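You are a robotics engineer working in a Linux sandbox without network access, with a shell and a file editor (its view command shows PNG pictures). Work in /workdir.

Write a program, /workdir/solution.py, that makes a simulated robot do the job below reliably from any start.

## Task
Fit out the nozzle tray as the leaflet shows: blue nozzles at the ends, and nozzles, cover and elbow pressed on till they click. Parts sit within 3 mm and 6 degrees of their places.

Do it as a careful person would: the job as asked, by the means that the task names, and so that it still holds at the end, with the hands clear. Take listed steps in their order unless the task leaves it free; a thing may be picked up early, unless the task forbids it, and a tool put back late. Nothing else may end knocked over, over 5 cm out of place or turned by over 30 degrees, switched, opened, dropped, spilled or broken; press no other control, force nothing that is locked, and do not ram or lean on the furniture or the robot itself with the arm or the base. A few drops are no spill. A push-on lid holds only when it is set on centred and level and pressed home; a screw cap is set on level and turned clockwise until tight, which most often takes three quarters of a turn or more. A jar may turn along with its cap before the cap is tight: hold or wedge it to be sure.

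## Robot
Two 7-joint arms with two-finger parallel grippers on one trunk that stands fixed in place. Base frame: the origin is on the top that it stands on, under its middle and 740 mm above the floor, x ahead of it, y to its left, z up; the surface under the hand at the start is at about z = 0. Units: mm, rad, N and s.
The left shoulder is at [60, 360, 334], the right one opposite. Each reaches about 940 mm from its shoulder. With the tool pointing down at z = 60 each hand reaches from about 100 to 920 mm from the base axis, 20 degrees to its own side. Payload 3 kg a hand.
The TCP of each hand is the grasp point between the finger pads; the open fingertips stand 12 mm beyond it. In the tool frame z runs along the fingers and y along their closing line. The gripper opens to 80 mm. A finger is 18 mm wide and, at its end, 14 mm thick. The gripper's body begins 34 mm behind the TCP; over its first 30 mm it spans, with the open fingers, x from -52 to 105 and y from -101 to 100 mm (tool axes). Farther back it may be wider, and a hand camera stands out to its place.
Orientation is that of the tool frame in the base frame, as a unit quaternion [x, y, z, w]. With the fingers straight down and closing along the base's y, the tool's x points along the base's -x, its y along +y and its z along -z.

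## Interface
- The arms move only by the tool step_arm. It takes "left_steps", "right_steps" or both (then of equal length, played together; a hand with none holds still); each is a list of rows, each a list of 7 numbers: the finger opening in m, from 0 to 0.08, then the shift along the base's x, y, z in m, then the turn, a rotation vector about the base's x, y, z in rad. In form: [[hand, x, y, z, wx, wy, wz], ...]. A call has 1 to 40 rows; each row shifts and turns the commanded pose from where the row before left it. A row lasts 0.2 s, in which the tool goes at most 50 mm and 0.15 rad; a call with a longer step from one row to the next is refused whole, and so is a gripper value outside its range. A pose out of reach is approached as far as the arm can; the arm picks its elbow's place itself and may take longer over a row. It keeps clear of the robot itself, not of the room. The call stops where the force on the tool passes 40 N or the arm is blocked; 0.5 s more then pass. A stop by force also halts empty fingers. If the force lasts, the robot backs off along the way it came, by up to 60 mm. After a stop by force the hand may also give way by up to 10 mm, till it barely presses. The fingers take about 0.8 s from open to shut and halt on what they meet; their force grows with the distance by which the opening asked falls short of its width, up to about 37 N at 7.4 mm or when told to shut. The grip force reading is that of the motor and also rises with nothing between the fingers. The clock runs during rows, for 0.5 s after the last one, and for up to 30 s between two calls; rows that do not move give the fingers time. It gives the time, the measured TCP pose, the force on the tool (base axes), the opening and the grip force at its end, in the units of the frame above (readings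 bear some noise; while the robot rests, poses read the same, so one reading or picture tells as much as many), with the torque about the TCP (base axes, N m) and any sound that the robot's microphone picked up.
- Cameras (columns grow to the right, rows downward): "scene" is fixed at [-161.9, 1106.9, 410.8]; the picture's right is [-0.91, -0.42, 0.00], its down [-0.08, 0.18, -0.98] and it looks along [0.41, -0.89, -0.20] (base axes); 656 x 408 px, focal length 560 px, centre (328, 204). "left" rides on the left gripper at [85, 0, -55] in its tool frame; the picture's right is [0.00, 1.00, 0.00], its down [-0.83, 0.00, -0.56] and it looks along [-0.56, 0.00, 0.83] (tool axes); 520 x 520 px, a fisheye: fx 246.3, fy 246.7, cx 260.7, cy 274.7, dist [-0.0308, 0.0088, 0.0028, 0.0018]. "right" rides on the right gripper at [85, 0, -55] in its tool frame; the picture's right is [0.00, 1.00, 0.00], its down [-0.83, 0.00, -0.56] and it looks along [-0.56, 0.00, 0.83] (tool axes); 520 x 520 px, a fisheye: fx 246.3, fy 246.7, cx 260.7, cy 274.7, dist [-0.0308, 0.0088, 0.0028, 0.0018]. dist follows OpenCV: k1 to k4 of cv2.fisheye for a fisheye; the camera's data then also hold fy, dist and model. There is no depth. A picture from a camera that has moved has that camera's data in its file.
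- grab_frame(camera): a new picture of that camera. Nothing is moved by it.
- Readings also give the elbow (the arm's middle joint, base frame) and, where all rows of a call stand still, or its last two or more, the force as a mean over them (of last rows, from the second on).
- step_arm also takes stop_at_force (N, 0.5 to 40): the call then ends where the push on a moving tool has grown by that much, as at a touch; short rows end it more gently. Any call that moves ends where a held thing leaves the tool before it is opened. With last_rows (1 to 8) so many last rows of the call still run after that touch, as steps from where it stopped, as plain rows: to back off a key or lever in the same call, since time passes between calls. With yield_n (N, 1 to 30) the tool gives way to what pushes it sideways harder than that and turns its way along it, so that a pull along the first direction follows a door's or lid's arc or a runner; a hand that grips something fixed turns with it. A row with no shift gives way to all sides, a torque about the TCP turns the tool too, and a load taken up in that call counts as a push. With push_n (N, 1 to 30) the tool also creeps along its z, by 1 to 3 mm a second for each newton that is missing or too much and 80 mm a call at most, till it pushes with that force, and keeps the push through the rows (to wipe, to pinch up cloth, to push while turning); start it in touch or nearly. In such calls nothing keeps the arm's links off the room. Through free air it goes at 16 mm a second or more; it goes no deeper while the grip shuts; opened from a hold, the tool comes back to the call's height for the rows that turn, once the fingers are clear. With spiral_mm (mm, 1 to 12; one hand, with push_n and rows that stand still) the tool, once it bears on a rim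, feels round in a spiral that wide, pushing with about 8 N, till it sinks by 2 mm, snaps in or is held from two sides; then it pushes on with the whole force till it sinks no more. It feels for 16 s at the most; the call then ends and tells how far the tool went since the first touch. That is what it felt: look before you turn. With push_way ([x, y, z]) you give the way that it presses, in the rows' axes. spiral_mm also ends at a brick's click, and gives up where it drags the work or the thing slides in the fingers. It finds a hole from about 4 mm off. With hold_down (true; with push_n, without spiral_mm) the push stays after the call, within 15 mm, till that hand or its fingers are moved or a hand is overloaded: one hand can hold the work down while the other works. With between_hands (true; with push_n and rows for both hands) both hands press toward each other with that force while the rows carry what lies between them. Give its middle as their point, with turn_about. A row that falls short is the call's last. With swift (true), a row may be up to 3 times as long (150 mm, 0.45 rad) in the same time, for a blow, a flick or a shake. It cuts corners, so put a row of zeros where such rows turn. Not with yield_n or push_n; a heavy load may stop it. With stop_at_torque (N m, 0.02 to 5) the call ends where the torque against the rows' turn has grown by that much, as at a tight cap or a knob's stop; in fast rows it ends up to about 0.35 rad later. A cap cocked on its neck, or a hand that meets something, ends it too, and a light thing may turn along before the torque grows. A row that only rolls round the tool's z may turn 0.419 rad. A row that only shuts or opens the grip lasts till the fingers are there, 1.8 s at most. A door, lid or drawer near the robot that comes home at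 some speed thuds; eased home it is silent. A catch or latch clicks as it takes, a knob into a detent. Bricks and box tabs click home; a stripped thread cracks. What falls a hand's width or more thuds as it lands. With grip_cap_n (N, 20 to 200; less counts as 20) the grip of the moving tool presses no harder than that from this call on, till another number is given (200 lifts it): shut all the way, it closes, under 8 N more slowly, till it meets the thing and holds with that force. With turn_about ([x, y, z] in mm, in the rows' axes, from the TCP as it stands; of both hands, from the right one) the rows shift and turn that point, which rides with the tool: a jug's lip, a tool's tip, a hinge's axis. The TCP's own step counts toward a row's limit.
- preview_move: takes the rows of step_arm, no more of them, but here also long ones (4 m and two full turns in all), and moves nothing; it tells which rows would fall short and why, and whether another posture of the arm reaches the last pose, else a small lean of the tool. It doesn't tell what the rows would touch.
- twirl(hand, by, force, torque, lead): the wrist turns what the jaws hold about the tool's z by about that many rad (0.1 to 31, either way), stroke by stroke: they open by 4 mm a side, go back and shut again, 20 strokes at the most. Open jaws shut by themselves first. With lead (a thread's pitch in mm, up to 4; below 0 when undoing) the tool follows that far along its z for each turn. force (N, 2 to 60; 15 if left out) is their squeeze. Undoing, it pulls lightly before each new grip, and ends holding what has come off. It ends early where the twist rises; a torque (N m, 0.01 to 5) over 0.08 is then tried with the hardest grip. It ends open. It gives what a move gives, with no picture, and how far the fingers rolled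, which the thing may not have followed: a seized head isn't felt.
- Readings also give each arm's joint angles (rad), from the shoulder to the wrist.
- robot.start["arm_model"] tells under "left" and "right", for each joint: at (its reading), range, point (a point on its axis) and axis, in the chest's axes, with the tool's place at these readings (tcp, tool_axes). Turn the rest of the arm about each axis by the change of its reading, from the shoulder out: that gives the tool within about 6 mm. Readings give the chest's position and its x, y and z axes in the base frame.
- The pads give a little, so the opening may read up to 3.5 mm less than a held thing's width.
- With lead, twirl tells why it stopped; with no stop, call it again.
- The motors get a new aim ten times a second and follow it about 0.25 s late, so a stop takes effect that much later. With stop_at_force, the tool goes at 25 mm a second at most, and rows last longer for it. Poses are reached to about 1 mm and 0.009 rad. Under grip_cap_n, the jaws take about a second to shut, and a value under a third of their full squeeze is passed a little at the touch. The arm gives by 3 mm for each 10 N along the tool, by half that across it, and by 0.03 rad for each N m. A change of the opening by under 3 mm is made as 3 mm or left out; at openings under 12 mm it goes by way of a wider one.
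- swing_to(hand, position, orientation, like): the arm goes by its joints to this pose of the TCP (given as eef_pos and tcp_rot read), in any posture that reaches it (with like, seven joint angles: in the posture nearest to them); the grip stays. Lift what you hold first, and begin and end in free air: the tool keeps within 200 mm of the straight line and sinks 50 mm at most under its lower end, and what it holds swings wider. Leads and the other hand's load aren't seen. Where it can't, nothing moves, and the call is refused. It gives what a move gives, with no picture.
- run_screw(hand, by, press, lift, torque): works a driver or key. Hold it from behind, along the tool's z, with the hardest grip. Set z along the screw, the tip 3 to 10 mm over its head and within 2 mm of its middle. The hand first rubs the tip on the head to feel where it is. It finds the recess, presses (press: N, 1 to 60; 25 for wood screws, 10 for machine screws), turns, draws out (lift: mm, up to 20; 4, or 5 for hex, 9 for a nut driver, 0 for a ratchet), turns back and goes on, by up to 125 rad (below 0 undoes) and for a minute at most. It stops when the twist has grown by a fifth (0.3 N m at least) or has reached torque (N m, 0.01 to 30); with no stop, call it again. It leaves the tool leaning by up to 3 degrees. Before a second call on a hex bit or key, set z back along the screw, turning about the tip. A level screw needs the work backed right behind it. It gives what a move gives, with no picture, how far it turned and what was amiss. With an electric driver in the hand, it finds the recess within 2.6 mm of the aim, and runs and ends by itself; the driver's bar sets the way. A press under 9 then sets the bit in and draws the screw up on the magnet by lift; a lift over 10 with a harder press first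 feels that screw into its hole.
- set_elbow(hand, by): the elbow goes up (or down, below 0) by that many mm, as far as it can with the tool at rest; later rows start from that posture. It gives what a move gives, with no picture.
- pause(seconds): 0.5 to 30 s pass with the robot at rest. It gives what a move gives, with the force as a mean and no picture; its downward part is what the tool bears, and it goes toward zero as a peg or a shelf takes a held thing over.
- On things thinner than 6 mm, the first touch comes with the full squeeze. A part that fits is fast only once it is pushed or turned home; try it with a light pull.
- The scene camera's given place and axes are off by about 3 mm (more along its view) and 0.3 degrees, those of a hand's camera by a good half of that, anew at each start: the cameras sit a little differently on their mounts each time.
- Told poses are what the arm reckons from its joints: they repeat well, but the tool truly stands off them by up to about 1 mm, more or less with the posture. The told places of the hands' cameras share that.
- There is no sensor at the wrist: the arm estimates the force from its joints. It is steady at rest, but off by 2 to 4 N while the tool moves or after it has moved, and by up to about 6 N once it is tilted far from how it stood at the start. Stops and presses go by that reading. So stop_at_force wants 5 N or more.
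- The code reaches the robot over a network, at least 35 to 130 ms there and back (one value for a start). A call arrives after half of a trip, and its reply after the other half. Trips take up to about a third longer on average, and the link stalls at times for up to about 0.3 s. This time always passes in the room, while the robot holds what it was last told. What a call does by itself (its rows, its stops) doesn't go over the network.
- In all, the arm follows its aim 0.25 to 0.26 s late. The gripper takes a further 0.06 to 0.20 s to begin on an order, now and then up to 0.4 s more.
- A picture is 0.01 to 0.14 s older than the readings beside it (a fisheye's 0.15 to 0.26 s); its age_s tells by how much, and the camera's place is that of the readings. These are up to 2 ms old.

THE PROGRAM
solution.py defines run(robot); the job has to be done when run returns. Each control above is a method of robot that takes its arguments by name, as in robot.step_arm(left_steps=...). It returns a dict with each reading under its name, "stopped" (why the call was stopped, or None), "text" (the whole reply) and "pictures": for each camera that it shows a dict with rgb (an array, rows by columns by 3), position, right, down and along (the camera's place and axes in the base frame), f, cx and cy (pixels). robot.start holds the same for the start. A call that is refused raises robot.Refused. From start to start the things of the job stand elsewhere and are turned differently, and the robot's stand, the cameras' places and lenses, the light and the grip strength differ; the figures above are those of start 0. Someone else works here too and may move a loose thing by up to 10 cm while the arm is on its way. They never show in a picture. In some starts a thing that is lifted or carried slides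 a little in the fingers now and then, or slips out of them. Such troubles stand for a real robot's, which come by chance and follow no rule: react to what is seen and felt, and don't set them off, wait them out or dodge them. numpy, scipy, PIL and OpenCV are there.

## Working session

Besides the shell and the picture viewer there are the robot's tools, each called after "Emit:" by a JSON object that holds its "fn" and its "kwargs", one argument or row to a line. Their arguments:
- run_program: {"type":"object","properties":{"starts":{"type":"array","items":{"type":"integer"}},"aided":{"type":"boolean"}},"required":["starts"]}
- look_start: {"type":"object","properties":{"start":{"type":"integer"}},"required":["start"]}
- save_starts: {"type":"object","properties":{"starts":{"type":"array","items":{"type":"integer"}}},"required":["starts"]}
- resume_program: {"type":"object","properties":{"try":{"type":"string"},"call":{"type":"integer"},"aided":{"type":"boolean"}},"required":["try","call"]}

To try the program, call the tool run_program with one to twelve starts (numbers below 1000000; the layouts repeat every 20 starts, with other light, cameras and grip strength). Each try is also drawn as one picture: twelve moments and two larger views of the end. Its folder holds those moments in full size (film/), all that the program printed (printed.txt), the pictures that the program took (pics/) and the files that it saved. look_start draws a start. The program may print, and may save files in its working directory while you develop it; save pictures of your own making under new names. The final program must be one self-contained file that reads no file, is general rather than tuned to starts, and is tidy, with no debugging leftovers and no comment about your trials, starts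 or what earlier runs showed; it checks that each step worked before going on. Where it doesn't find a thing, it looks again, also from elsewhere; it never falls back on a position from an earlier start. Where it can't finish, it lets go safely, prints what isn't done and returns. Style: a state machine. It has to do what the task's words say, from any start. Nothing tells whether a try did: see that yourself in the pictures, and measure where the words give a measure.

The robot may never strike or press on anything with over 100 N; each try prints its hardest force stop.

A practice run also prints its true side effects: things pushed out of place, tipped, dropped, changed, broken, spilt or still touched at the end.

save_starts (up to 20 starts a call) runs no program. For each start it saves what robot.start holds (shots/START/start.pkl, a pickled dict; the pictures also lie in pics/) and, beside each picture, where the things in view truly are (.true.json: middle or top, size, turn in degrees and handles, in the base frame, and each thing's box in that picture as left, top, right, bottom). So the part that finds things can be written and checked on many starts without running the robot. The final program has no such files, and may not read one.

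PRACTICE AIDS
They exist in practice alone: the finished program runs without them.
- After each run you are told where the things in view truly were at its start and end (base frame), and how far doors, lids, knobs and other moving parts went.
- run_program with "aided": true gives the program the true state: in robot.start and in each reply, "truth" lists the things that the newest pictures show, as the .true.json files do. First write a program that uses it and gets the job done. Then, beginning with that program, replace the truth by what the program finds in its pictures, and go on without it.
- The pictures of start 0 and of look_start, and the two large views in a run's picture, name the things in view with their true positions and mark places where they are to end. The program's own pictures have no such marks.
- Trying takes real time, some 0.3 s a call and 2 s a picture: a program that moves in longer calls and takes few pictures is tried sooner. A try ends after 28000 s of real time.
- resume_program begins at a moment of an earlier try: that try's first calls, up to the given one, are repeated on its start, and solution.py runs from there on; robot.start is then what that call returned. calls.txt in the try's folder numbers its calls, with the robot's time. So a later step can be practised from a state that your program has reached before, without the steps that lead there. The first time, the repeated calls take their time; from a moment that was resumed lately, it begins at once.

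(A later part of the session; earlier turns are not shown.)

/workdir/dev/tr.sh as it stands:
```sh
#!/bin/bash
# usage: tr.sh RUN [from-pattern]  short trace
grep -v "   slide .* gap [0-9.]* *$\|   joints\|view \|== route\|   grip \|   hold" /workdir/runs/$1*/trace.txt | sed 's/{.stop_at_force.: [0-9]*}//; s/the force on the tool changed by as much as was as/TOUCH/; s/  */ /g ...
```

```bash
cd /workdir; dev/tr.sh 059_start76 | awk '/choose \[cone/{f=1} f' | cut -c1-160 | head -48; echo; dev/tr.sh 059_start68 | grep -B9 -A12 -m1 "closed to 17.9" | cut -c1-170; dev/tr.sh 059_start78 | grep -B9 -A4 -m1 "closed to 17.8" | cut -c1-170
```

```text
== choose [cone] t=850.1 call=385
 part [329.7 -412.2 22.3] up=True sc=0.93 grip left cost 8.9 w28.0 o40 at [330.1 -412.1 32.2] yaw -90 lean 15 room 2.6 cpu 0.6
== inspect [cone] t=850.1 call=385
 fit inspect cone sup 0.91 at [330. -409.7 11.8] d [-0.1 2.4 0. ]
 part [329.5 -410.7 22.5] up=True sc=0.92 grip left cost 6.1 w28.0 o40 at [329.6 -410.4 32.5] yaw -90 lean 15 room 4.1 cpu 3.1
== approach [cone] t=856.0 call=387
 swing left [0.6 1.2 1.3 1. -1.1 1.6 -3.1] -> [0.7 1. 0.9 1. -0.7 1.4 -3.2] err [0.4 -0.2 -0.1]
 fit approach cone sup 0.88 at [329.5 -409.5 11.9] d [-0.2 -0.2 -0.1]
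== pick [cone] t=868.0 call=391
 feel left at [329.4 -408.2 33.3] goal [329.5 -409. 32.4] F [-0.4, -0.2, -0.9] gap 40.3 
== present [cone] t=875.2 call=395
 fit find_in_hand cone sup 0.94 at [248.9 -246.4 101.6] d [-0.2 0.1 0.1]
 fit find_in_hand cone sup 0.93 at [248.9 -246. 101.7] d [-0. 0.4 0.1]
 fit find_seat liner sup 0.88 at [250.5 -211.2 33.2] d [0.5 0.1 -0.8]
 feel left at [250.3 -209.7 78.8] goal [250.6 -209.8 78.7] F [0.5, 0.7, -0.2] gap 27.0 
 fit find_in_hand cone sup 0.73 at [250.1 -211.3 57.7] d [-0.2 0. 0.1]
 fit find_in_hand cone sup 0.72 at [250.1 -211.3 57.7] d [-0.1 -4.2 -6.2]
 fit find_seat liner sup 0.81 at [250.5 -211.4 33.5] d [0.5 -0. -0.5]
== insert [cone] t=882.0 call=400
 feel left at [250.4 -210.4 71.3] goal [250.8 -210. 53.8] F [0.1, 1.1, 1.9] gap 27.0 TOUCH 
== wring [cone] t=886.7 call=402
 push left at [250.6 -210.2 70.9] goal [250.7 -209.9 69.3] F [-0.2, 1.4, 4.0] gap 27.0 
 push left at [251. -209.7 70.5] goal [250.7 -209.9 67.3] F [-0.9, 3.6, 9.3] gap 27.0 
 push left at [251. -210. 70.2] goal [250.7 -209.9 65.3] F [0.3, 3.1, 9.7] gap 27.0 
 push left at [249.8 -209.4 63. ] goal [250.7 -209.9 63.3] F [-2.2, 1.2, 3.3] gap 27.0 
 push left at [249.8 -209.8 62.7] goal [250.7 -209.9 61.3] F [-2.0, 2.5, 5.7] gap 27.0 
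 push left at [249.8 -210.3 61.3] goal [250.7 -209.9 59.3] F [-3.0, 0.8, 6.7] gap 27.0 
 push left at [249.9 -210.3 60. ] goal [250.7 -209.9 57.3] F [-2.3, 1.2, 6.3] gap 27.0 
 push left at [249.7 -210.4 58.2] goal [250.7 -209.9 55.3] F [-3.7, 2.5, 9.2] gap 27.0 
 push left at [249.8 -210.3 56.4] goal [250.7 -209.9 53.3] F [-3.3, 2.1, 9.3] gap 27.0 
 push left at [249.9 -210.3 55.5] goal [250.7 -209.9 51.3] F [-3.2, 4.1, 11.6] gap 27.0 
 push left at [249.8 -210.6 55.3] goal [250.7 -209.9 49.3] F [-3.2, 4.4, 13.9] gap 27.0 
 push left at [249.7 -210.6 54.8] goal [250.7 -209.9 47.3] F [-4.4, 7.1, 18.5] gap 27.0 
 push left at [249.7 -210.5 54.4] goal [250.7 -209.9 45.3] F [-7.7, 6.6, 21.9] gap 27.0 
 push left at [249.7 -210.3 54.4] goal [250.7 -209.9 50.7] F [-6.0, 2.3, 9.3] gap 27.0 
 fit find_in_hand cone sup 0.82 at [249.5 -211.7 34.4] d [-0.1 0.1 1.1]
 fit find_in_hand cone sup 0.93 at [249.5 -211.4 34.6] d [-0. 0.3 0.2]
== push_home [cone] t=905.6 call=417
== release [cone] t=905.6 call=417
== check_tray [cone] t=910.0 call=419
 fit lifted_end None sup 0.19 at [247.6 -213.8 0.1] d [-0.4 -0.5 0.1]
 fit lifted_end None sup 0.17 at [249.3 -210.4 6.3] d [0.3 0.3 -0.1]
 fit lifted_end None sup 0.17 at [249.2 -208.7 5.3] d [0.2 0.4 0.5]
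== check [cone] t=911.7 call=421
 fit check cone sup 0.35 at [251. -214.2 33.9] d [2.5 -3.9 0.3]
 !! Trouble it does not sit in its seat
== recover [cone] t=918.8 call=423
== choose [cone] t=921.8 call=425

 part [415.2 25.5 19.4] up=False sc=0.83 grip right cost 5.7 w16.0 o28 at [412.2 31.3 25.4] yaw -62 lean 0 room 3.4 cpu 3.6
== approach [white nozzle] t=452.7 call=178
 fit approach drip sup 0.87 at [413.4 27.8 19.5] d [0.2 0.5 0.2]
== pick [white nozzle] t=458.6 call=180
 feel right at [412.8 29.7 26. ] goal [412. 30.4 25.5] F [-1.6, -0.5, 2.6] gap 28.2 
== hand_over [white nozzle] t=465.8 call=184
 swing left [-0.7 -0.5 -0. 2.7 -0. 1. -0.7] -> [-1.3 1. 1.9 2.6 -0.7 0.5 1.1] err [0.1 0.2 0.2]
 fit hand_over drip sup 0.83 at [409. -56.8 131.1] d [-0.4 0.5 0.6]
 feel left at [408.8 -42.5 145.1] goal [408.6 -42.7 145.3] F [0.9, 1.8, 2.5] gap 32.5 
 !! Trouble the fingers closed to 17.9 mm, not on 16 mm
== recover [white nozzle] t=490.0 call=192
== hand_over [white nozzle] t=495.0 call=195
 slide left at [392.1 -11. 232.6] goal [380. -11.1 270. ] F [0.8, 1.0, 1.2] gap 22.9 out of reach 
 !! Trouble the left arm was halted: out of reach
== recover [white nozzle] t=498.0 call=197
== hand_over [white nozzle] t=502.3 call=200
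 swing left [-1.1 0.5 1.9 2.4 -0.6 1. 1.2] -> [0.8 -0.2 0. 2.4 0. 0.9 0.8] err [0.2 0. 0.4]
 swing left [0.1 -0.8 -0.8 2.7 -0.6 1.1 -0.3] -> [-1.3 1. 1.9 2.6 -0.7 0.5 1.1] err [0. 0.3 0.4]
 fit hand_over drip sup 0.83 at [409.3 -55.9 130.5] d [-0.9 1.9 -0.6]
 feel left at [409.6 -41.6 145.6] goal [408.9 -41.9 144.9] F [2.4, 1.8, 0.7] gap 31.8 
 !! Trouble the fingers closed to 17.9 mm, not on 16 mm
== recover [white nozzle] t=532.9 call=211
 part [385. 177.4 18.9] up=False sc=0.82 grip right cost 5.1 w16.0 o28 at [379.2 174.3 24.8] yaw 29 lean 0 room 2.8 cpu 2.5
== approach [blue nozzle] t=771.6 call=312
 fit approach drip sup 0.88 at [382.6 176.1 19.1] d [-0.1 -0.1 0.2]
== pick [blue nozzle] t=775.9 call=314
 feel right at [380.3 174.9 25.1] goal [380. 174.7 25.1] F [0.5, -1.1, 1.1] gap 27.8 
== hand_over [blue nozzle] t=782.8 call=318
 swing left [-0.2 -0.6 -0.5 2.7 -0.3 1. -0.4] -> [-1.3 1. 1.9 2.6 -0.7 0.5 1.1] err [0.2 0. 0.4]
 fit hand_over drip sup 0.81 at [409.7 -57.4 131.1] d [0.1 0.4 -0.5]
 feel left at [409.2 -42.7 145.4] goal [409.4 -43.2 145.2] F [-1.5, 1.9, -1.8] gap 31.9 
 !! Trouble the fingers closed to 17.8 mm, not on 16 mm
== recover [blue nozzle] t=804.5 call=326
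== hand_over [blue nozzle] t=808.6 call=329
 slide left at [390.6 -11.1 234.3] goal [380. -11. 270.] F [0.2, 0.5, -0.4] gap 21.8 out of reach 
 !! Trouble the left arm was halted: out of reach
```

```bash
cd /workdir; ls; ls runs | tail -20; wc -l src/*.py; cat src/60_job.py
```

```text
__pycache__
dev
lay.py
pics
runs
shots
solution.py
src
start0
v
054_start35
054_start39
055_start39
056_start39
057_start63
057_start72
057_start75
057_start79
058_start60
058_start61
058_start62
058_start64
058_start65
058_start79
059_start66
059_start67
059_start68
059_start73
059_start76
059_start78
  266 src/10_geometry.py
   44 src/20_models.py
  111 src/25_kit.py
   51 src/30_camera.py
  140 src/40_fit.py
  213 src/45_find.py
  143 src/47_scene.py
  242 src/50_arm.py
  201 src/55_plan.py
  579 src/60_job.py
 1990 total

# ---------------------------------------------------------------- the job

HOVER = 42
CRAMPED = 1.5
SEATED = 4.0
WRING = 7.5
MOST_SETBACKS, MOST_TROUBLES, MOST_PASSES = 4, 24, 260
# The way of a plate's lowest corner: along and across the tray, under its rim, and the plate's pitch and roll.
WAYS_IN = {TRAY_LINER: ((-2.5, -3.4, -4, 1.5, 25), (-2.5, -3.4, 5, 1.5, 25), (1.6, -3.4, 5, 1.5, 25), (1.6, -3.4, 14, 1.5, 25),
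                        (0, -3.4, 26, 0, 25), (0, -1.4, 26, 0, 13), (0, 0, 25, 0, 0)),
           TRAY_COVER: ((-2.5, -2.5, -4, 1.2, 6), (-2.5, -2.5, 4.5, 1.2, 6), (1.2, 1, 4.5, 1.2, 6), (1.2, 1, 4.5, 0, 0))}
ASIDE = ((0, 0), (0, 0), (1.5, 0), (-1.5, 0), (0, 1.5), (0, -1.5), (1.7, 1.7), (-1.7, -1.7), (1.7, -1.7), (-1.7, 1.7))
ELBOW_OUT = [-0.6, 0.8, 1.2, 2.6, 0.1, -0.1]
LOOKOUTS = [(320, 0), (320, 250), (320, -250), (320, 480), (320, -480), (460, 130), (460, -130), (460, 400),
            (460, -400), (140, 0), (160, 220), (160, -220), (160, 560), (160, -560), (360, 680), (360, -680)]


class Job:
    """A state machine: each state is a method that does its work, checks it, and returns the next state."""

    def __init__(self, robot):
        readings = dict(robot.start)
        self.robot, self.scene = robot, Scene()
        self.left, self.right = self.arms = [Arm(robot, side, readings) for side in ("left", "right")]
        self.planner = Planner(self.scene, self.arms)
        self.steps = list(STEPS)
        self.begin_step()

    def begin_step(self):
        self.troubles = self.fumbles = self.rakes = self.misses = self.setbacks = self.passes = self.high_end = 0
        self.part = self.grip = self.holder = self.hold = self.held_gap = None
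        self.fitter = self.seat = self.seat_turn = self.clue = None
        self.lookouts = list(LOOKOUTS)
        for arm in self.arms:
            arm.unreached, arm.clicks = [], 0

    def run(self):
        state = self.survey
        while state and self.troubles < MOST_TROUBLES and self.passes < MOST_PASSES:
            self.passes += 1
            try:
                state = state()
            except (Trouble, self.robot.Refused) as trouble:
                print(f"{self.step.kind.name}: {trouble}")
                self.troubles += 1
                state = self.recover
        self.finish()

    # ---- helpers

    @property
    def step(self):
        return self.steps[0]

    @property
    def clicked(self):
        return self.left.clicks + self.right.clicks > 0

    @property
    def offset(self):
        """Where the held part is from its seat."""
        return (inverse(self.seat) @ self.holder.measured @ self.hold)[:3, 3]

    def travel(self, arm, goal, opening=None, alone=True):
        """Take an arm to a pose, turning well in front of the leaflet; if alone, the other arm goes home first."""
        if alone:
            self.send_home(self.planner.other(arm))
            if arm.askew and arm is not self.holder:
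                self.straighten(arm)
        limit = np.inf
        if self.scene.leaflet is not None:
            foot = min(apply(self.scene.leaflet, (x, 0, 0))[0] for x in (-LEAFLET_WIDTH / 2, LEAFLET_WIDTH / 2))
            limit = foot - (115 if arm is self.holder and self.part.kind.plate else 55)
        arm.travel(goal, opening, limit)

    def straighten(self, arm):
        """Take an arm up into the open, and there back into the plain posture."""
        high = at_height(upright(arm.aim), 270)
        self.travel(arm, shift(min(0, 380 - high[0, 3])) @ high, alone=False)
        with suppress(self.robot.Refused):
            arm.swing(arm.aim)

    def send_home(self, arm):
        if arm.askew and not arm.at_home:
            self.straighten(arm)
        if not arm.at_home:
            self.travel(arm, arm.home, alone=False)
        if arm.askew:
            arm.swing(arm.home)

    def holding(self):
        return self.holder is not None and abs(self.holder.gap - self.held_gap) < 0.45 * self.held_gap

    def check_hold(self):
        if not self.holding():
            raise Trouble("it has slipped out of the fingers")

    def close_on(self, arm, width, T):
        """Shut the fingers on the part, which is at pose T, and make this arm its holder."""
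        gap = arm.grip(0)
        least, most = (0.45 * width, width + 2) if self.grip.makeshift else (width - 3.5, width + 0.8)
        if not least < gap < most:
            raise Trouble(f"the fingers closed to {gap:.1f} mm, not on {width:.0f} mm")
        self.holder, self.held_gap, self.hold, self.setbacks = arm, gap, inverse(arm.measured) @ T, 0
        self.hold[1, 3] -= apply(self.hold, (0, 0, inverse(self.hold)[2, 3]))[1]

    def let_go(self):
        arm, self.holder = self.holder, None
        arm.grip(arm.gap + RELEASE + 0.7)
        return arm

    def count_as_fitted(self, arm):
        self.fitter, self.part.T = arm, self.seat @ self.seat_turn
        self.scene.fitted.append(self.part)

    def sight(self, view, *without):
        """A view with all that can hide a thing's edges in it."""
        held = [(self.part.kind.shape, view.tool @ self.hold)] if self.holder and self.part not in without else []
        return view, self.scene.blockers(*without) + own_hand(view) + held

    def find_in_hand(self, view):
        """Measure the hold anew, for a part may have slid or turned between the pads."""
        kind, sights = self.part.kind, [self.sight(view, self.part)]
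        pads, fits = view.tool @ shift(z=TIP / 2), []
        for slid in (False, True):
            starts = [view.tool @ self.hold]
            if slid:
                starts = search_edges(kind.shape, fits[0].T, sights, (2, 0, 7, 0, 18, 0), (1, 1, 1, 1, 3, 1), pads)
            if len(kind.turns) < 3:
                steps = (1,) * 5 + (0.3 if kind.plate else 2,)
                starts = [U for T in starts for U in search_edges(kind.shape, T, sights, (0,) * 5 + (15,), steps, T)]
            sigma = (1.5, 0.4, 1.5, 0.7, 3, 4) if slid or kind.plate else (0.15, 0.4, 0.3, 0.5, 0.3, 4)
            fits.append(fit_best(kind.shape, starts, sights, sigma, pads, (5, 3, 2, 1.5)))
        fit = fits[fits[1].support > fits[0].support + 0.15]
        if fit.support < 0.35:
            raise Trouble("it is not made out in the hand")
        self.hold = inverse(view.tool) @ fit.T

    def find_seat(self, views):
        """Measure the seat anew, for the tray has some play. The first view is the one from higher up."""
        scene, base = self.scene, self.scene.base(self.step)
        shape, above = (scene.assembly(), scene.fitted) if base is scene.tray else (base.kind.shape, [])
        sights = [self.sight(view, base, *above) for view in views]
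        starts = search_edges(shape, scene.place(base.kind), sights[:1], (4, 4, 0, 0, 0, 0), (1,) * 6)
        fit = fit_best(shape, starts, sights, (2, 2, 0.6, 0.12, 0.12, 0.4), reaches=(3, 2, 1.5, 1.5))
        if fit.support < 0.3:
            raise Trouble(f"the {base.kind.name} is not made out")
        base.T, self.seat = fit.T, fit.T @ self.step.seat

    def measure(self, views):
        """Add the holder's view to the views, and find the part in the hand and its seat in them."""
        self.check_hold()
        views.append(self.holder.look())
        self.find_in_hand(views[-1])
        self.find_seat(views)

    def lifted_end(self, view):
        """0 if the view shows the tray on the board, 1 or -1 for its higher end if it is lifted, None if unclear."""
        kit, shape = self.scene.kit, self.scene.assembly()
        sights = [self.sight(view, self.scene.tray, *self.scene.fitted)]
        starts = search_edges(shape, kit, sights, (2, 2, 0, 0, 0, 0), (1,) * 6, kit)
        supports = {0: fit_best(shape, starts, sights, (1, 1, 0.5, 0.1, 0.1, 0.3), raised(kit, RIM)).support + 0.04}
        for end in (1, -1):
            hinge = kit @ shift(-150 * end, 0, BOARD_TOP)
            tilted = hinge @ turn(EY, -2.8 * end) @ shift(152 * end, 0, -BOARD_TOP)
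            starts = search_edges(shape, tilted, sights, (4, 1, 0, 0, 1.8, 0), (1, 1, 1, 1, 0.2, 1), hinge)
            fit = fit_best(shape, starts[:2], sights, (1, 1, 1, 0.5, 0.2, 0.3), hinge)
            supports[end] = fit.support * (apply(fit.T, (150 * end, 0, 0))[2] > 3.8)
        return max(supports, key=supports.get) if max(supports.values()) > 0.25 else None

    def draw_up(self):
        """Lift what is held, and tell whether it came free. A part that takes the tray along is put back."""
        arm, start = self.holder, self.holder.measured
        if self.scene.in_tray(start @ self.hold, 32) and not self.part.kind.plate:
            for rise in (8, 17):
                arm.move(raised(start, rise), step=3)
                if self.holding() and self.lifted_end(arm.look()) != 0:
                    arm.feel(start, step=1.5)
                    return False
        arm.move(raised(start, 30), step=10)
        return True

    def seat_tool(self):
        """The holder's pose when the part is in its seat."""
        return self.seat @ self.seat_turn @ inverse(self.hold)

    def checkpoint(self):
        """The pose from which the arm that has fitted a part looks back at it."""
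        return at_height(upright(self.fitter.aim), max(100, self.seat[2, 3] + 60))

    def look_over(self, p):
        """Look down on a point with the arm that does it best; None if neither can."""
        heights = (290, 230) if self.step.kind.plate else (190, 260)
        choices = [(self.planner.viewing(arm, p, 0, heights), arm) for arm in self.arms]
        choice, arm = min(choices, key=lambda item: item[0].cost + 0.001 * np.linalg.norm(item[1].shoulder[:2] - p[:2]))
        if choice.pose is not None:
            self.travel(arm, choice.pose, 80)
            return Plan(arm.look())

    # ---- states: finding

    def survey(self):
        plans = []
        for arm, y in ((self.right, -190), (self.right, -420), (self.left, 40), (self.left, 270)):
            self.travel(arm, pointing_down((370, y, 230), 0), 80)
            plans.append(Plan(arm.look()))
        self.scene.set_up([plan.view for plan in plans])
        while self.scene.kit is None and self.lookouts:
            plans += filter(None, [self.look_over(self.lookouts.pop(0))])
            self.scene.set_up([plan.view for plan in plans])
        if self.scene.kit is None:
            print("The tray is nowhere to be seen.")
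            return None
        for plan in plans:
            self.scene.update(plan)
        return self.choose

    def choose(self):
        """Decide on the part for the next step, first of all one that has fallen into the tray, and on the arm."""
        if not self.steps:
            return None
        if self.clue is not None:
            self.lookouts, self.clue = [self.clue] + LOOKOUTS, None
            return self.search
        things = [t for t in self.scene.loose if t.kind is self.step.kind]
        choices = [(self.planner.picking(self.step, t), t) for t in things]
        choices = [(grip, t) for grip, t in choices if grip.arm]
        if not choices:
            return self.search
        self.seat, self.seat_turn = self.scene.seat(self.step), pose()
        self.grip, self.part = min(choices, key=lambda item: (
            item[1].score < SURE, not self.scene.in_tray(item[1].T), item[0].cost))
        return self.inspect

    def search(self):
        """Look from the next lookout; after the first few, with nothing taken for granted."""
        if len(self.lookouts) == len(LOOKOUTS) - 3:
            self.scene.fallen.add(self.step.kind)
            self.left.unreached, self.right.unreached = [], []
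        if not self.lookouts:
            print(f"No {self.step.kind.name} is to be seen within reach.")
            return None
        plan = self.look_over(self.lookouts.pop(0))
        if plan:
            self.scene.update(plan)
        return self.choose

    def inspect(self):
        """Find the part and its neighbours anew from close by, and settle the grip."""
        arm, old = self.grip.arm, self.part
        viewpoint = self.planner.viewing(arm, old.middle, yaw_of(self.grip.tool), (105, 150, 200), old).pose
        if viewpoint is None:
            return self.approach
        self.travel(arm, viewpoint, 50)
        view = arm.look()
        self.scene.loose.remove(old)
        self.scene.update(Plan(view))
        fresh = [t for t in self.scene.loose if t.kind is old.kind and t.view is view and t.score > SURE - 0.04
                 and np.linalg.norm(t.middle - old.middle) < 30]
        new = min(fresh, key=lambda t: np.linalg.norm(t.middle - old.middle), default=None)
        starts = [pose(nearer * unit(old.view.eye - old.middle)) @ old.T for nearer in (0, -5, 5, -10, 10)]
        fit = fit_best(old.kind.shape, starts, [self.sight(view)], (2, 2, 3, 3, 3, 5), reaches=(5, 3, 2, 1.5))
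        if fit.support > (new.score + 0.2 if new else 0.65):
            new = Thing(old.kind, fit.T, view, fit.support)
            self.scene.note(new)
        if new is None and old.score < SURE:
            self.scene.loose = [t for t in self.scene.loose if t.score >= SURE or t.view is not view]
            return self.choose
        if new is None:
            self.clue = old.middle
            raise Trouble("it is not where it was seen")
        self.part = new
        self.grip = self.planner.picking(self.step, self.part, variety=np.clip(self.fumbles - 1, 0, 4))
        if not self.grip.arm:
            return self.choose
        return self.make_room if self.grip.room < CRAMPED else self.approach

    # ---- states: taking

    def make_room(self):
        """Turn first to a neighbour that lies in the fingers' way, if that one is easier to take away."""
        near = [t for t in self.scene.loose
                if t is not self.part and not t.upright and np.linalg.norm(t.middle - self.part.middle) < 45]
        for thing in near:
            grip = self.planner.picking(self.step, thing)
            if grip.room > self.grip.room + 1:
                self.grip, self.part = grip._replace(makeshift=True), thing
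        cornered = self.grip.room < 0.5 * (1 + self.fumbles) and not self.part.kind.plate
        return self.rake if cornered and self.rakes < 2 + self.fumbles else self.approach

    def rake(self):
        """Drag a part that the fingers cannot get round out of its corner, pressing lightly on its top."""
        arm = self.grip.arm
        choice = self.planner.raking(self.part, arm, self.grip.room)
        if choice.pose is None:
            return self.approach
        tool, drag = choice.pose
        self.travel(arm, raised(tool, 15), 0)
        if arm.feel(raised(tool, -9), step=1.5):
            arm.slide([raised(arm.aim, -6 * GIVE)])
            arm.feel(drag @ arm.aim, force=14)
            self.part.T = blend(pose(), drag, 0.7) @ self.part.T
        arm.move(raised(arm.aim, 30), step=10)
        self.rakes += 1
        return self.inspect

    def approach(self):
        """Hover over the part, see that it is still there, and correct the grip. It may have fallen into its seat."""
        arm, part = self.grip.arm, self.part
        self.travel(arm, raised(self.grip.tool, HOVER), self.grip.opening)
        sights = [self.sight(arm.look())]
        spans = (3 + 12 * part.kind.plate, 3, 0, 0, 0, 0)
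        starts = search_edges(part.kind.shape, part.T, sights, spans, (1,) * 6, level(part.T))
        fit = fit_best(part.kind.shape, starts, sights, (1.5, 1.5, 0.6, 1, 1, 3))
        if fit.support < 0.42:
            self.scene.loose.remove(part)
            self.clue = part.middle
            raise Trouble("it is not under the hand")
        if not self.misses and part.kind.misfit(fit.T, self.seat) < SEATED:
            self.scene.loose.remove(part)
            self.count_as_fitted(arm)
            return self.press
        moved = fit.T @ inverse(part.T)
        tool = pose(apply(moved, self.grip.tool[:3, 3])) @ turn(EZ, heading(moved[:3, 0])) @ pose(R=self.grip.tool[:3, :3])
        self.grip, part.T = self.grip._replace(tool=tool), fit.T
        return self.pick

    def pick(self):
        arm, tool = self.grip.arm, self.grip.tool
        arm.move(raised(tool, HOVER - 8))
        short = arm.feel(tool, step=3)
        if short > 3:
            raise Trouble(f"the fingers met something {short:.0f} mm early")
        if short:
            arm.slide([raised(arm.aim, 1.5)])
        self.close_on(arm, self.grip.width, self.part.T)
        self.scene.loose.remove(self.part)
        if not self.draw_up():
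            return self.release
        self.check_hold()
        return self.route

    def route(self):
        """The holder fits the part itself, passes it on, or lays it down for a better grip."""
        if self.grip.makeshift or self.setbacks >= MOST_SETBACKS:
            return self.lay_down
        ways = ((self.planner.fitting(self.step, self.holder, self.hold).cost, self.present),
                (self.planner.taking(self.step, self.holder, self.hold, self.held_gap).cost, self.hand_over),
                (LAY_DOWN_COST + 3, self.lay_down))
        return min(ways, key=lambda way: way[0])[1]

    def hand_over(self):
        giver, kind = self.holder, self.part.kind
        taker = self.planner.other(giver)
        meeting = self.planner.meeting(giver, self.hold)
        grip = self.planner.taking(self.step, giver, self.hold, self.held_gap).pose
        self.travel(giver, upright(meeting))
        giver.move(meeting)
        self.check_hold()
        T = giver.measured @ self.hold
        ready = T @ grip @ shift(z=-100)
        taker.swing(raised(ready, 120), ELBOW_OUT + [-2.8 if abs(yaw_of(ready)) > 90 else 0.35])
        taker.go(taker.line(ready) + taker.line(T @ grip @ shift(z=-32), 30, ready), kind.top[1] + 16)
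        view = taker.look()
        sights = [(view, own_hand(view) + [(hand_shape(giver.gap), meeting)])]
        starts = search_edges(kind.shape, T, sights, (6, 2, 5, 0, 15, 0), (1.5, 1, 1.25, 1, 5, 1), meeting)
        fit = fit_best(kind.shape, starts, sights, (2, 1.5, 2, 6, 3, 1.5), meeting, (5, 3, 2, 1.5))
        self.check_hold()
        if fit.support < 0.35:
            raise Trouble("it is not made out in the other hand")
        taker.move(fit.T @ grip @ shift(z=-20))
        if taker.feel(fit.T @ grip, step=3) > 2:
            raise Trouble("the taking hand met something early")
        self.close_on(taker, kind.top[1], fit.T)
        giver.grip(giver.gap + 12)
        giver.move(giver.aim @ shift(z=-80), step=20)
        self.send_home(giver)
        taker.move(upright(taker.aim))
        taker.raise_elbow()
        self.check_hold()
        return self.route

    def lay_down(self):
        arm = self.holder
        T = self.planner.laying(self.part, arm, self.hold).pose
        if T is None:
            raise Trouble("there is no free place for it")
        tool = T @ inverse(self.hold)
        self.travel(arm, raised(tool, 15))
        self.check_hold()
        arm.feel(raised(tool, -1))
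        self.let_go()
        arm.move(raised(arm.aim, 30), step=10)
        self.scene.loose.append(Thing(self.part.kind, T, self.part.view))
        self.fumbles += 1
        return self.choose

    # ---- states: fitting

    def present(self):
        """Bring the part over its seat, measuring both on the way down."""
        arm = self.holder
        self.seat, self.seat_turn = self.scene.seat(self.step), self.planner.fitting(self.step, arm, self.hold).pose
        above = at_height(self.seat_tool(), TRAVEL_HEIGHT + 12 * self.setbacks)
        aside = pose(-(35, 10)[self.setbacks % 2] * unit(above[:3, 0] * (1, 1, 0))) @ above
        self.travel(arm, aside if arm.reaches(aside) else above)
        views = []
        self.measure(views)
        goal = raised(self.seat_tool(), self.step.depth + 8)
        arm.move(at_height(goal, arm.aim[2, 3]))
        if arm.feel(goal, step=5):
            self.clue, self.setbacks = self.seat[:3, 3], MOST_SETBACKS
            raise Trouble("something stands in its way")
        self.measure(views)
        return self.slip_in if self.part.kind.plate else self.insert

    def slip_in(self):
        """Dip a far corner of a plate into the tray, slide it up to the end wall, and lower the rest after it."""
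        arm, corner = self.holder, np.array([146, 27, self.part.kind.points[:, 2].min()])
        far = turn(EZ, 0 if self.seat[:3, 1] @ self.scene.kit[:3, 1] > 0 else 180)
        path, start = [], arm.aim
        for along, aside, sunk, pitch, roll in WAYS_IN[self.part.kind]:
            tilted = pose(corner) @ turn(EY, pitch) @ turn(EX, -roll) @ pose(-corner)
            move = far @ shift(along, aside, self.step.depth - sunk) @ tilted @ far
            goal = self.seat @ move @ inverse(self.seat) @ self.seat_tool()
            path += arm.line(goal, 2, start) + [goal]
            start = goal
        arm.slide(path, stop_at_force=15)
        return self.insert

    def insert(self):
        """Lower the part toward its seat till it touches; after a miss, the next try is a little aside."""
        arm, step, tool = self.holder, self.step, self.seat_tool()
        if not step.kind.plate:
            tool = tool @ shift(*ASIDE[self.misses % len(ASIDE)])
            arm.move(raised(tool, step.depth + 4))
        short = arm.feel(raised(tool, -1), step=1.5) - 1
        self.check_hold()
        if short > step.depth + 3:
            raise Trouble(f"it has met something {short:.0f} mm above its seat")
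        return self.wring if short > (3 if step.clicks else 1) and not step.kind.plate else self.push_home

    def wring(self):
        """Work in a part that is tight, or that sticks on the rim, by turning it to and fro; it may turn in the grip."""
        arm, step, home = self.holder, self.step, self.seat_tool()[2, 3]
        if step.clicks:
            arm.push(16, home + 3.5, WRING, skid=1.4)
        else:
            arm.push(25, home - 0.3, WRING, skid=2)
        self.check_hold()
        self.find_in_hand(arm.look())
        if len(step.kind.turns) == 1:
            arm.slide(arm.line(pose(arm.aim[:3, 3], self.seat_tool()[:3, :3])))
        return self.push_home

    def push_home(self):
        """Push a part that has gone in till it clicks."""
        arm, step = self.holder, self.step
        if step.clicks and not self.clicked and self.offset[2] < step.caught + 3:
            arm.push(23, self.seat_tool()[2, 3] - 3, skid=1.4)
            if not self.clicked:
                self.find_in_hand(arm.look())
        self.check_hold()
        high, beside = self.offset[2], np.hypot(*self.offset[:2])
        if not self.clicked and (high > step.caught or beside > 4):
            self.misses += 1
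            raise Trouble(f"it has landed {high:.0f} mm above its seat and {beside:.0f} mm beside it")
        return self.release

    def release(self):
        """Let go of a part that is fast in the tray."""
        seated = self.offset[2] < 2 and not self.step.clicks
        arm = self.let_go()
        self.count_as_fitted(arm)
        arm.move(raised(arm.aim, 24), step=6)
        return self.check_tray if seated else self.press

    def press(self):
        """Press the part level, and home if it has not clicked yet, with the shut fingertips."""
        arm = self.fitter
        top = apply(self.part.T, (0, 0, self.part.kind.points[:, 2].max()))
        tool = pointing_down(top + TIP * EZ, yaw_of(arm.aim))
        arm.move(raised(tool, 14), 0)
        arm.feel(raised(tool, -3), step=1.5)
        if not self.clicked:
            arm.push(34, tool[2, 3] - 3)
        arm.push(14, tool[2, 3] - 3)
        arm.move(raised(tool, 14))
        return self.check_tray

    def check_tray(self):
        """See that the light tray still stands between its clamps; a doubt is tested from higher up."""
        arm = self.fitter
        for rise in (0, 45):
            arm.move(raised(self.checkpoint(), rise), 50)
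            self.high_end = self.lifted_end(arm.look())
            if not self.high_end:
                return self.check
        return self.reseat

    def reseat(self):
        """One end of the tray hangs on its clamp: take the tray by its sides and slide it up to the other clamp."""
        arm, back = self.fitter, self.fitter.aim
        tool, slid = self.planner.tray_grip(arm), 0
        self.travel(arm, raised(tool, 45), 80)
        if arm.feel(tool, step=3) < 3:
            arm.grip(0)
            slid = 15 - arm.feel(pose(-15 * self.high_end * self.scene.kit[:3, 0]) @ tool, force=10, step=1)
            arm.grip(80)
        self.travel(arm, back)
        return self.check_tray if slid > 2.5 else self.check

    def check(self):
        """See that the part sits in its seat."""
        arm, step, seat = self.fitter, self.step, self.part.T
        arm.move(self.checkpoint())
        sights = [self.sight(arm.look(), self.part)]
        starts = search_edges(step.kind.shape, seat, sights, (2, 2, 0, 0, 0, 0), (1,) * 6)
        fit = fit_best(step.kind.shape, starts, sights, (1.5, 1.5, 1, 1, 1, 5))
        seen = fit.support > 0.4 and step.kind.misfit(fit.T, seat) < SEATED
        if not self.clicked and (not seen or step.clicks and self.misses < 2):
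            self.misses += 1
            self.scene.fitted.remove(self.part)
            self.scene.note(Thing(step.kind, fit.T, sights[0][0]))
            raise Trouble("it has not clicked" if seen else "it does not sit in its seat")
        if step.clicks and not (seen and self.clicked):
            print(f"The {step.kind.name} was not both heard to click and seen in its seat.")
        self.part.T = level((fit.T if seen else seat) @ inverse(self.seat_turn))
        self.steps.pop(0)
        self.begin_step()
        return self.choose

    # ---- states: troubles and the end

    def recover(self):
        """Get the hands into free air, then go on with what is still held or look for the part again."""
        self.fumbles += self.holder is None
        if self.holder and not self.holding():
            self.clue, self.holder = self.holder.aim[:3, 3], None
        self.scene.fallen.add(self.step.kind)
        for arm in self.arms:
            if arm is not self.holder and not arm.at_home:
                arm.grip(max(arm.opening, arm.gap + RELEASE))
                with suppress(Trouble):
                    arm.move(arm.aim @ shift(z=-45), step=10)
        if self.scene.kit is None:
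            return self.survey
        if self.holder:
            self.setbacks += 1
            return self.route if self.draw_up() else self.release
        if self.part in self.scene.fitted:
            return self.press if self.step.clicks and not self.clicked else self.check
        return self.choose

    def finish(self):
        """Set down what is still held, take the hands clear, and tell how far the job got."""
        for action in (self.set_down, lambda: self.send_home(self.left), lambda: self.send_home(self.right)):
            try:
                action()
            except (Trouble, self.robot.Refused) as trouble:
                print(f"At the end: {trouble}")
        left = ", ".join(step.kind.name for step in self.steps)
        print(f"Not done: {left}" if left else "The tray is fitted out.")

    def set_down(self):
        """Lay down what is held; failing that, let it go where it touches ground."""
        with suppress(Trouble):
            if self.holding() and self.draw_up():
                self.part.T = self.holder.aim @ self.hold
                self.lay_down()
        if self.holding():
            self.holder.feel(at_height(self.holder.aim, TIP))
            arm = self.let_go()
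            arm.move(raised(arm.aim, 30), step=10)


def run(robot):
    Job(robot).run()
```

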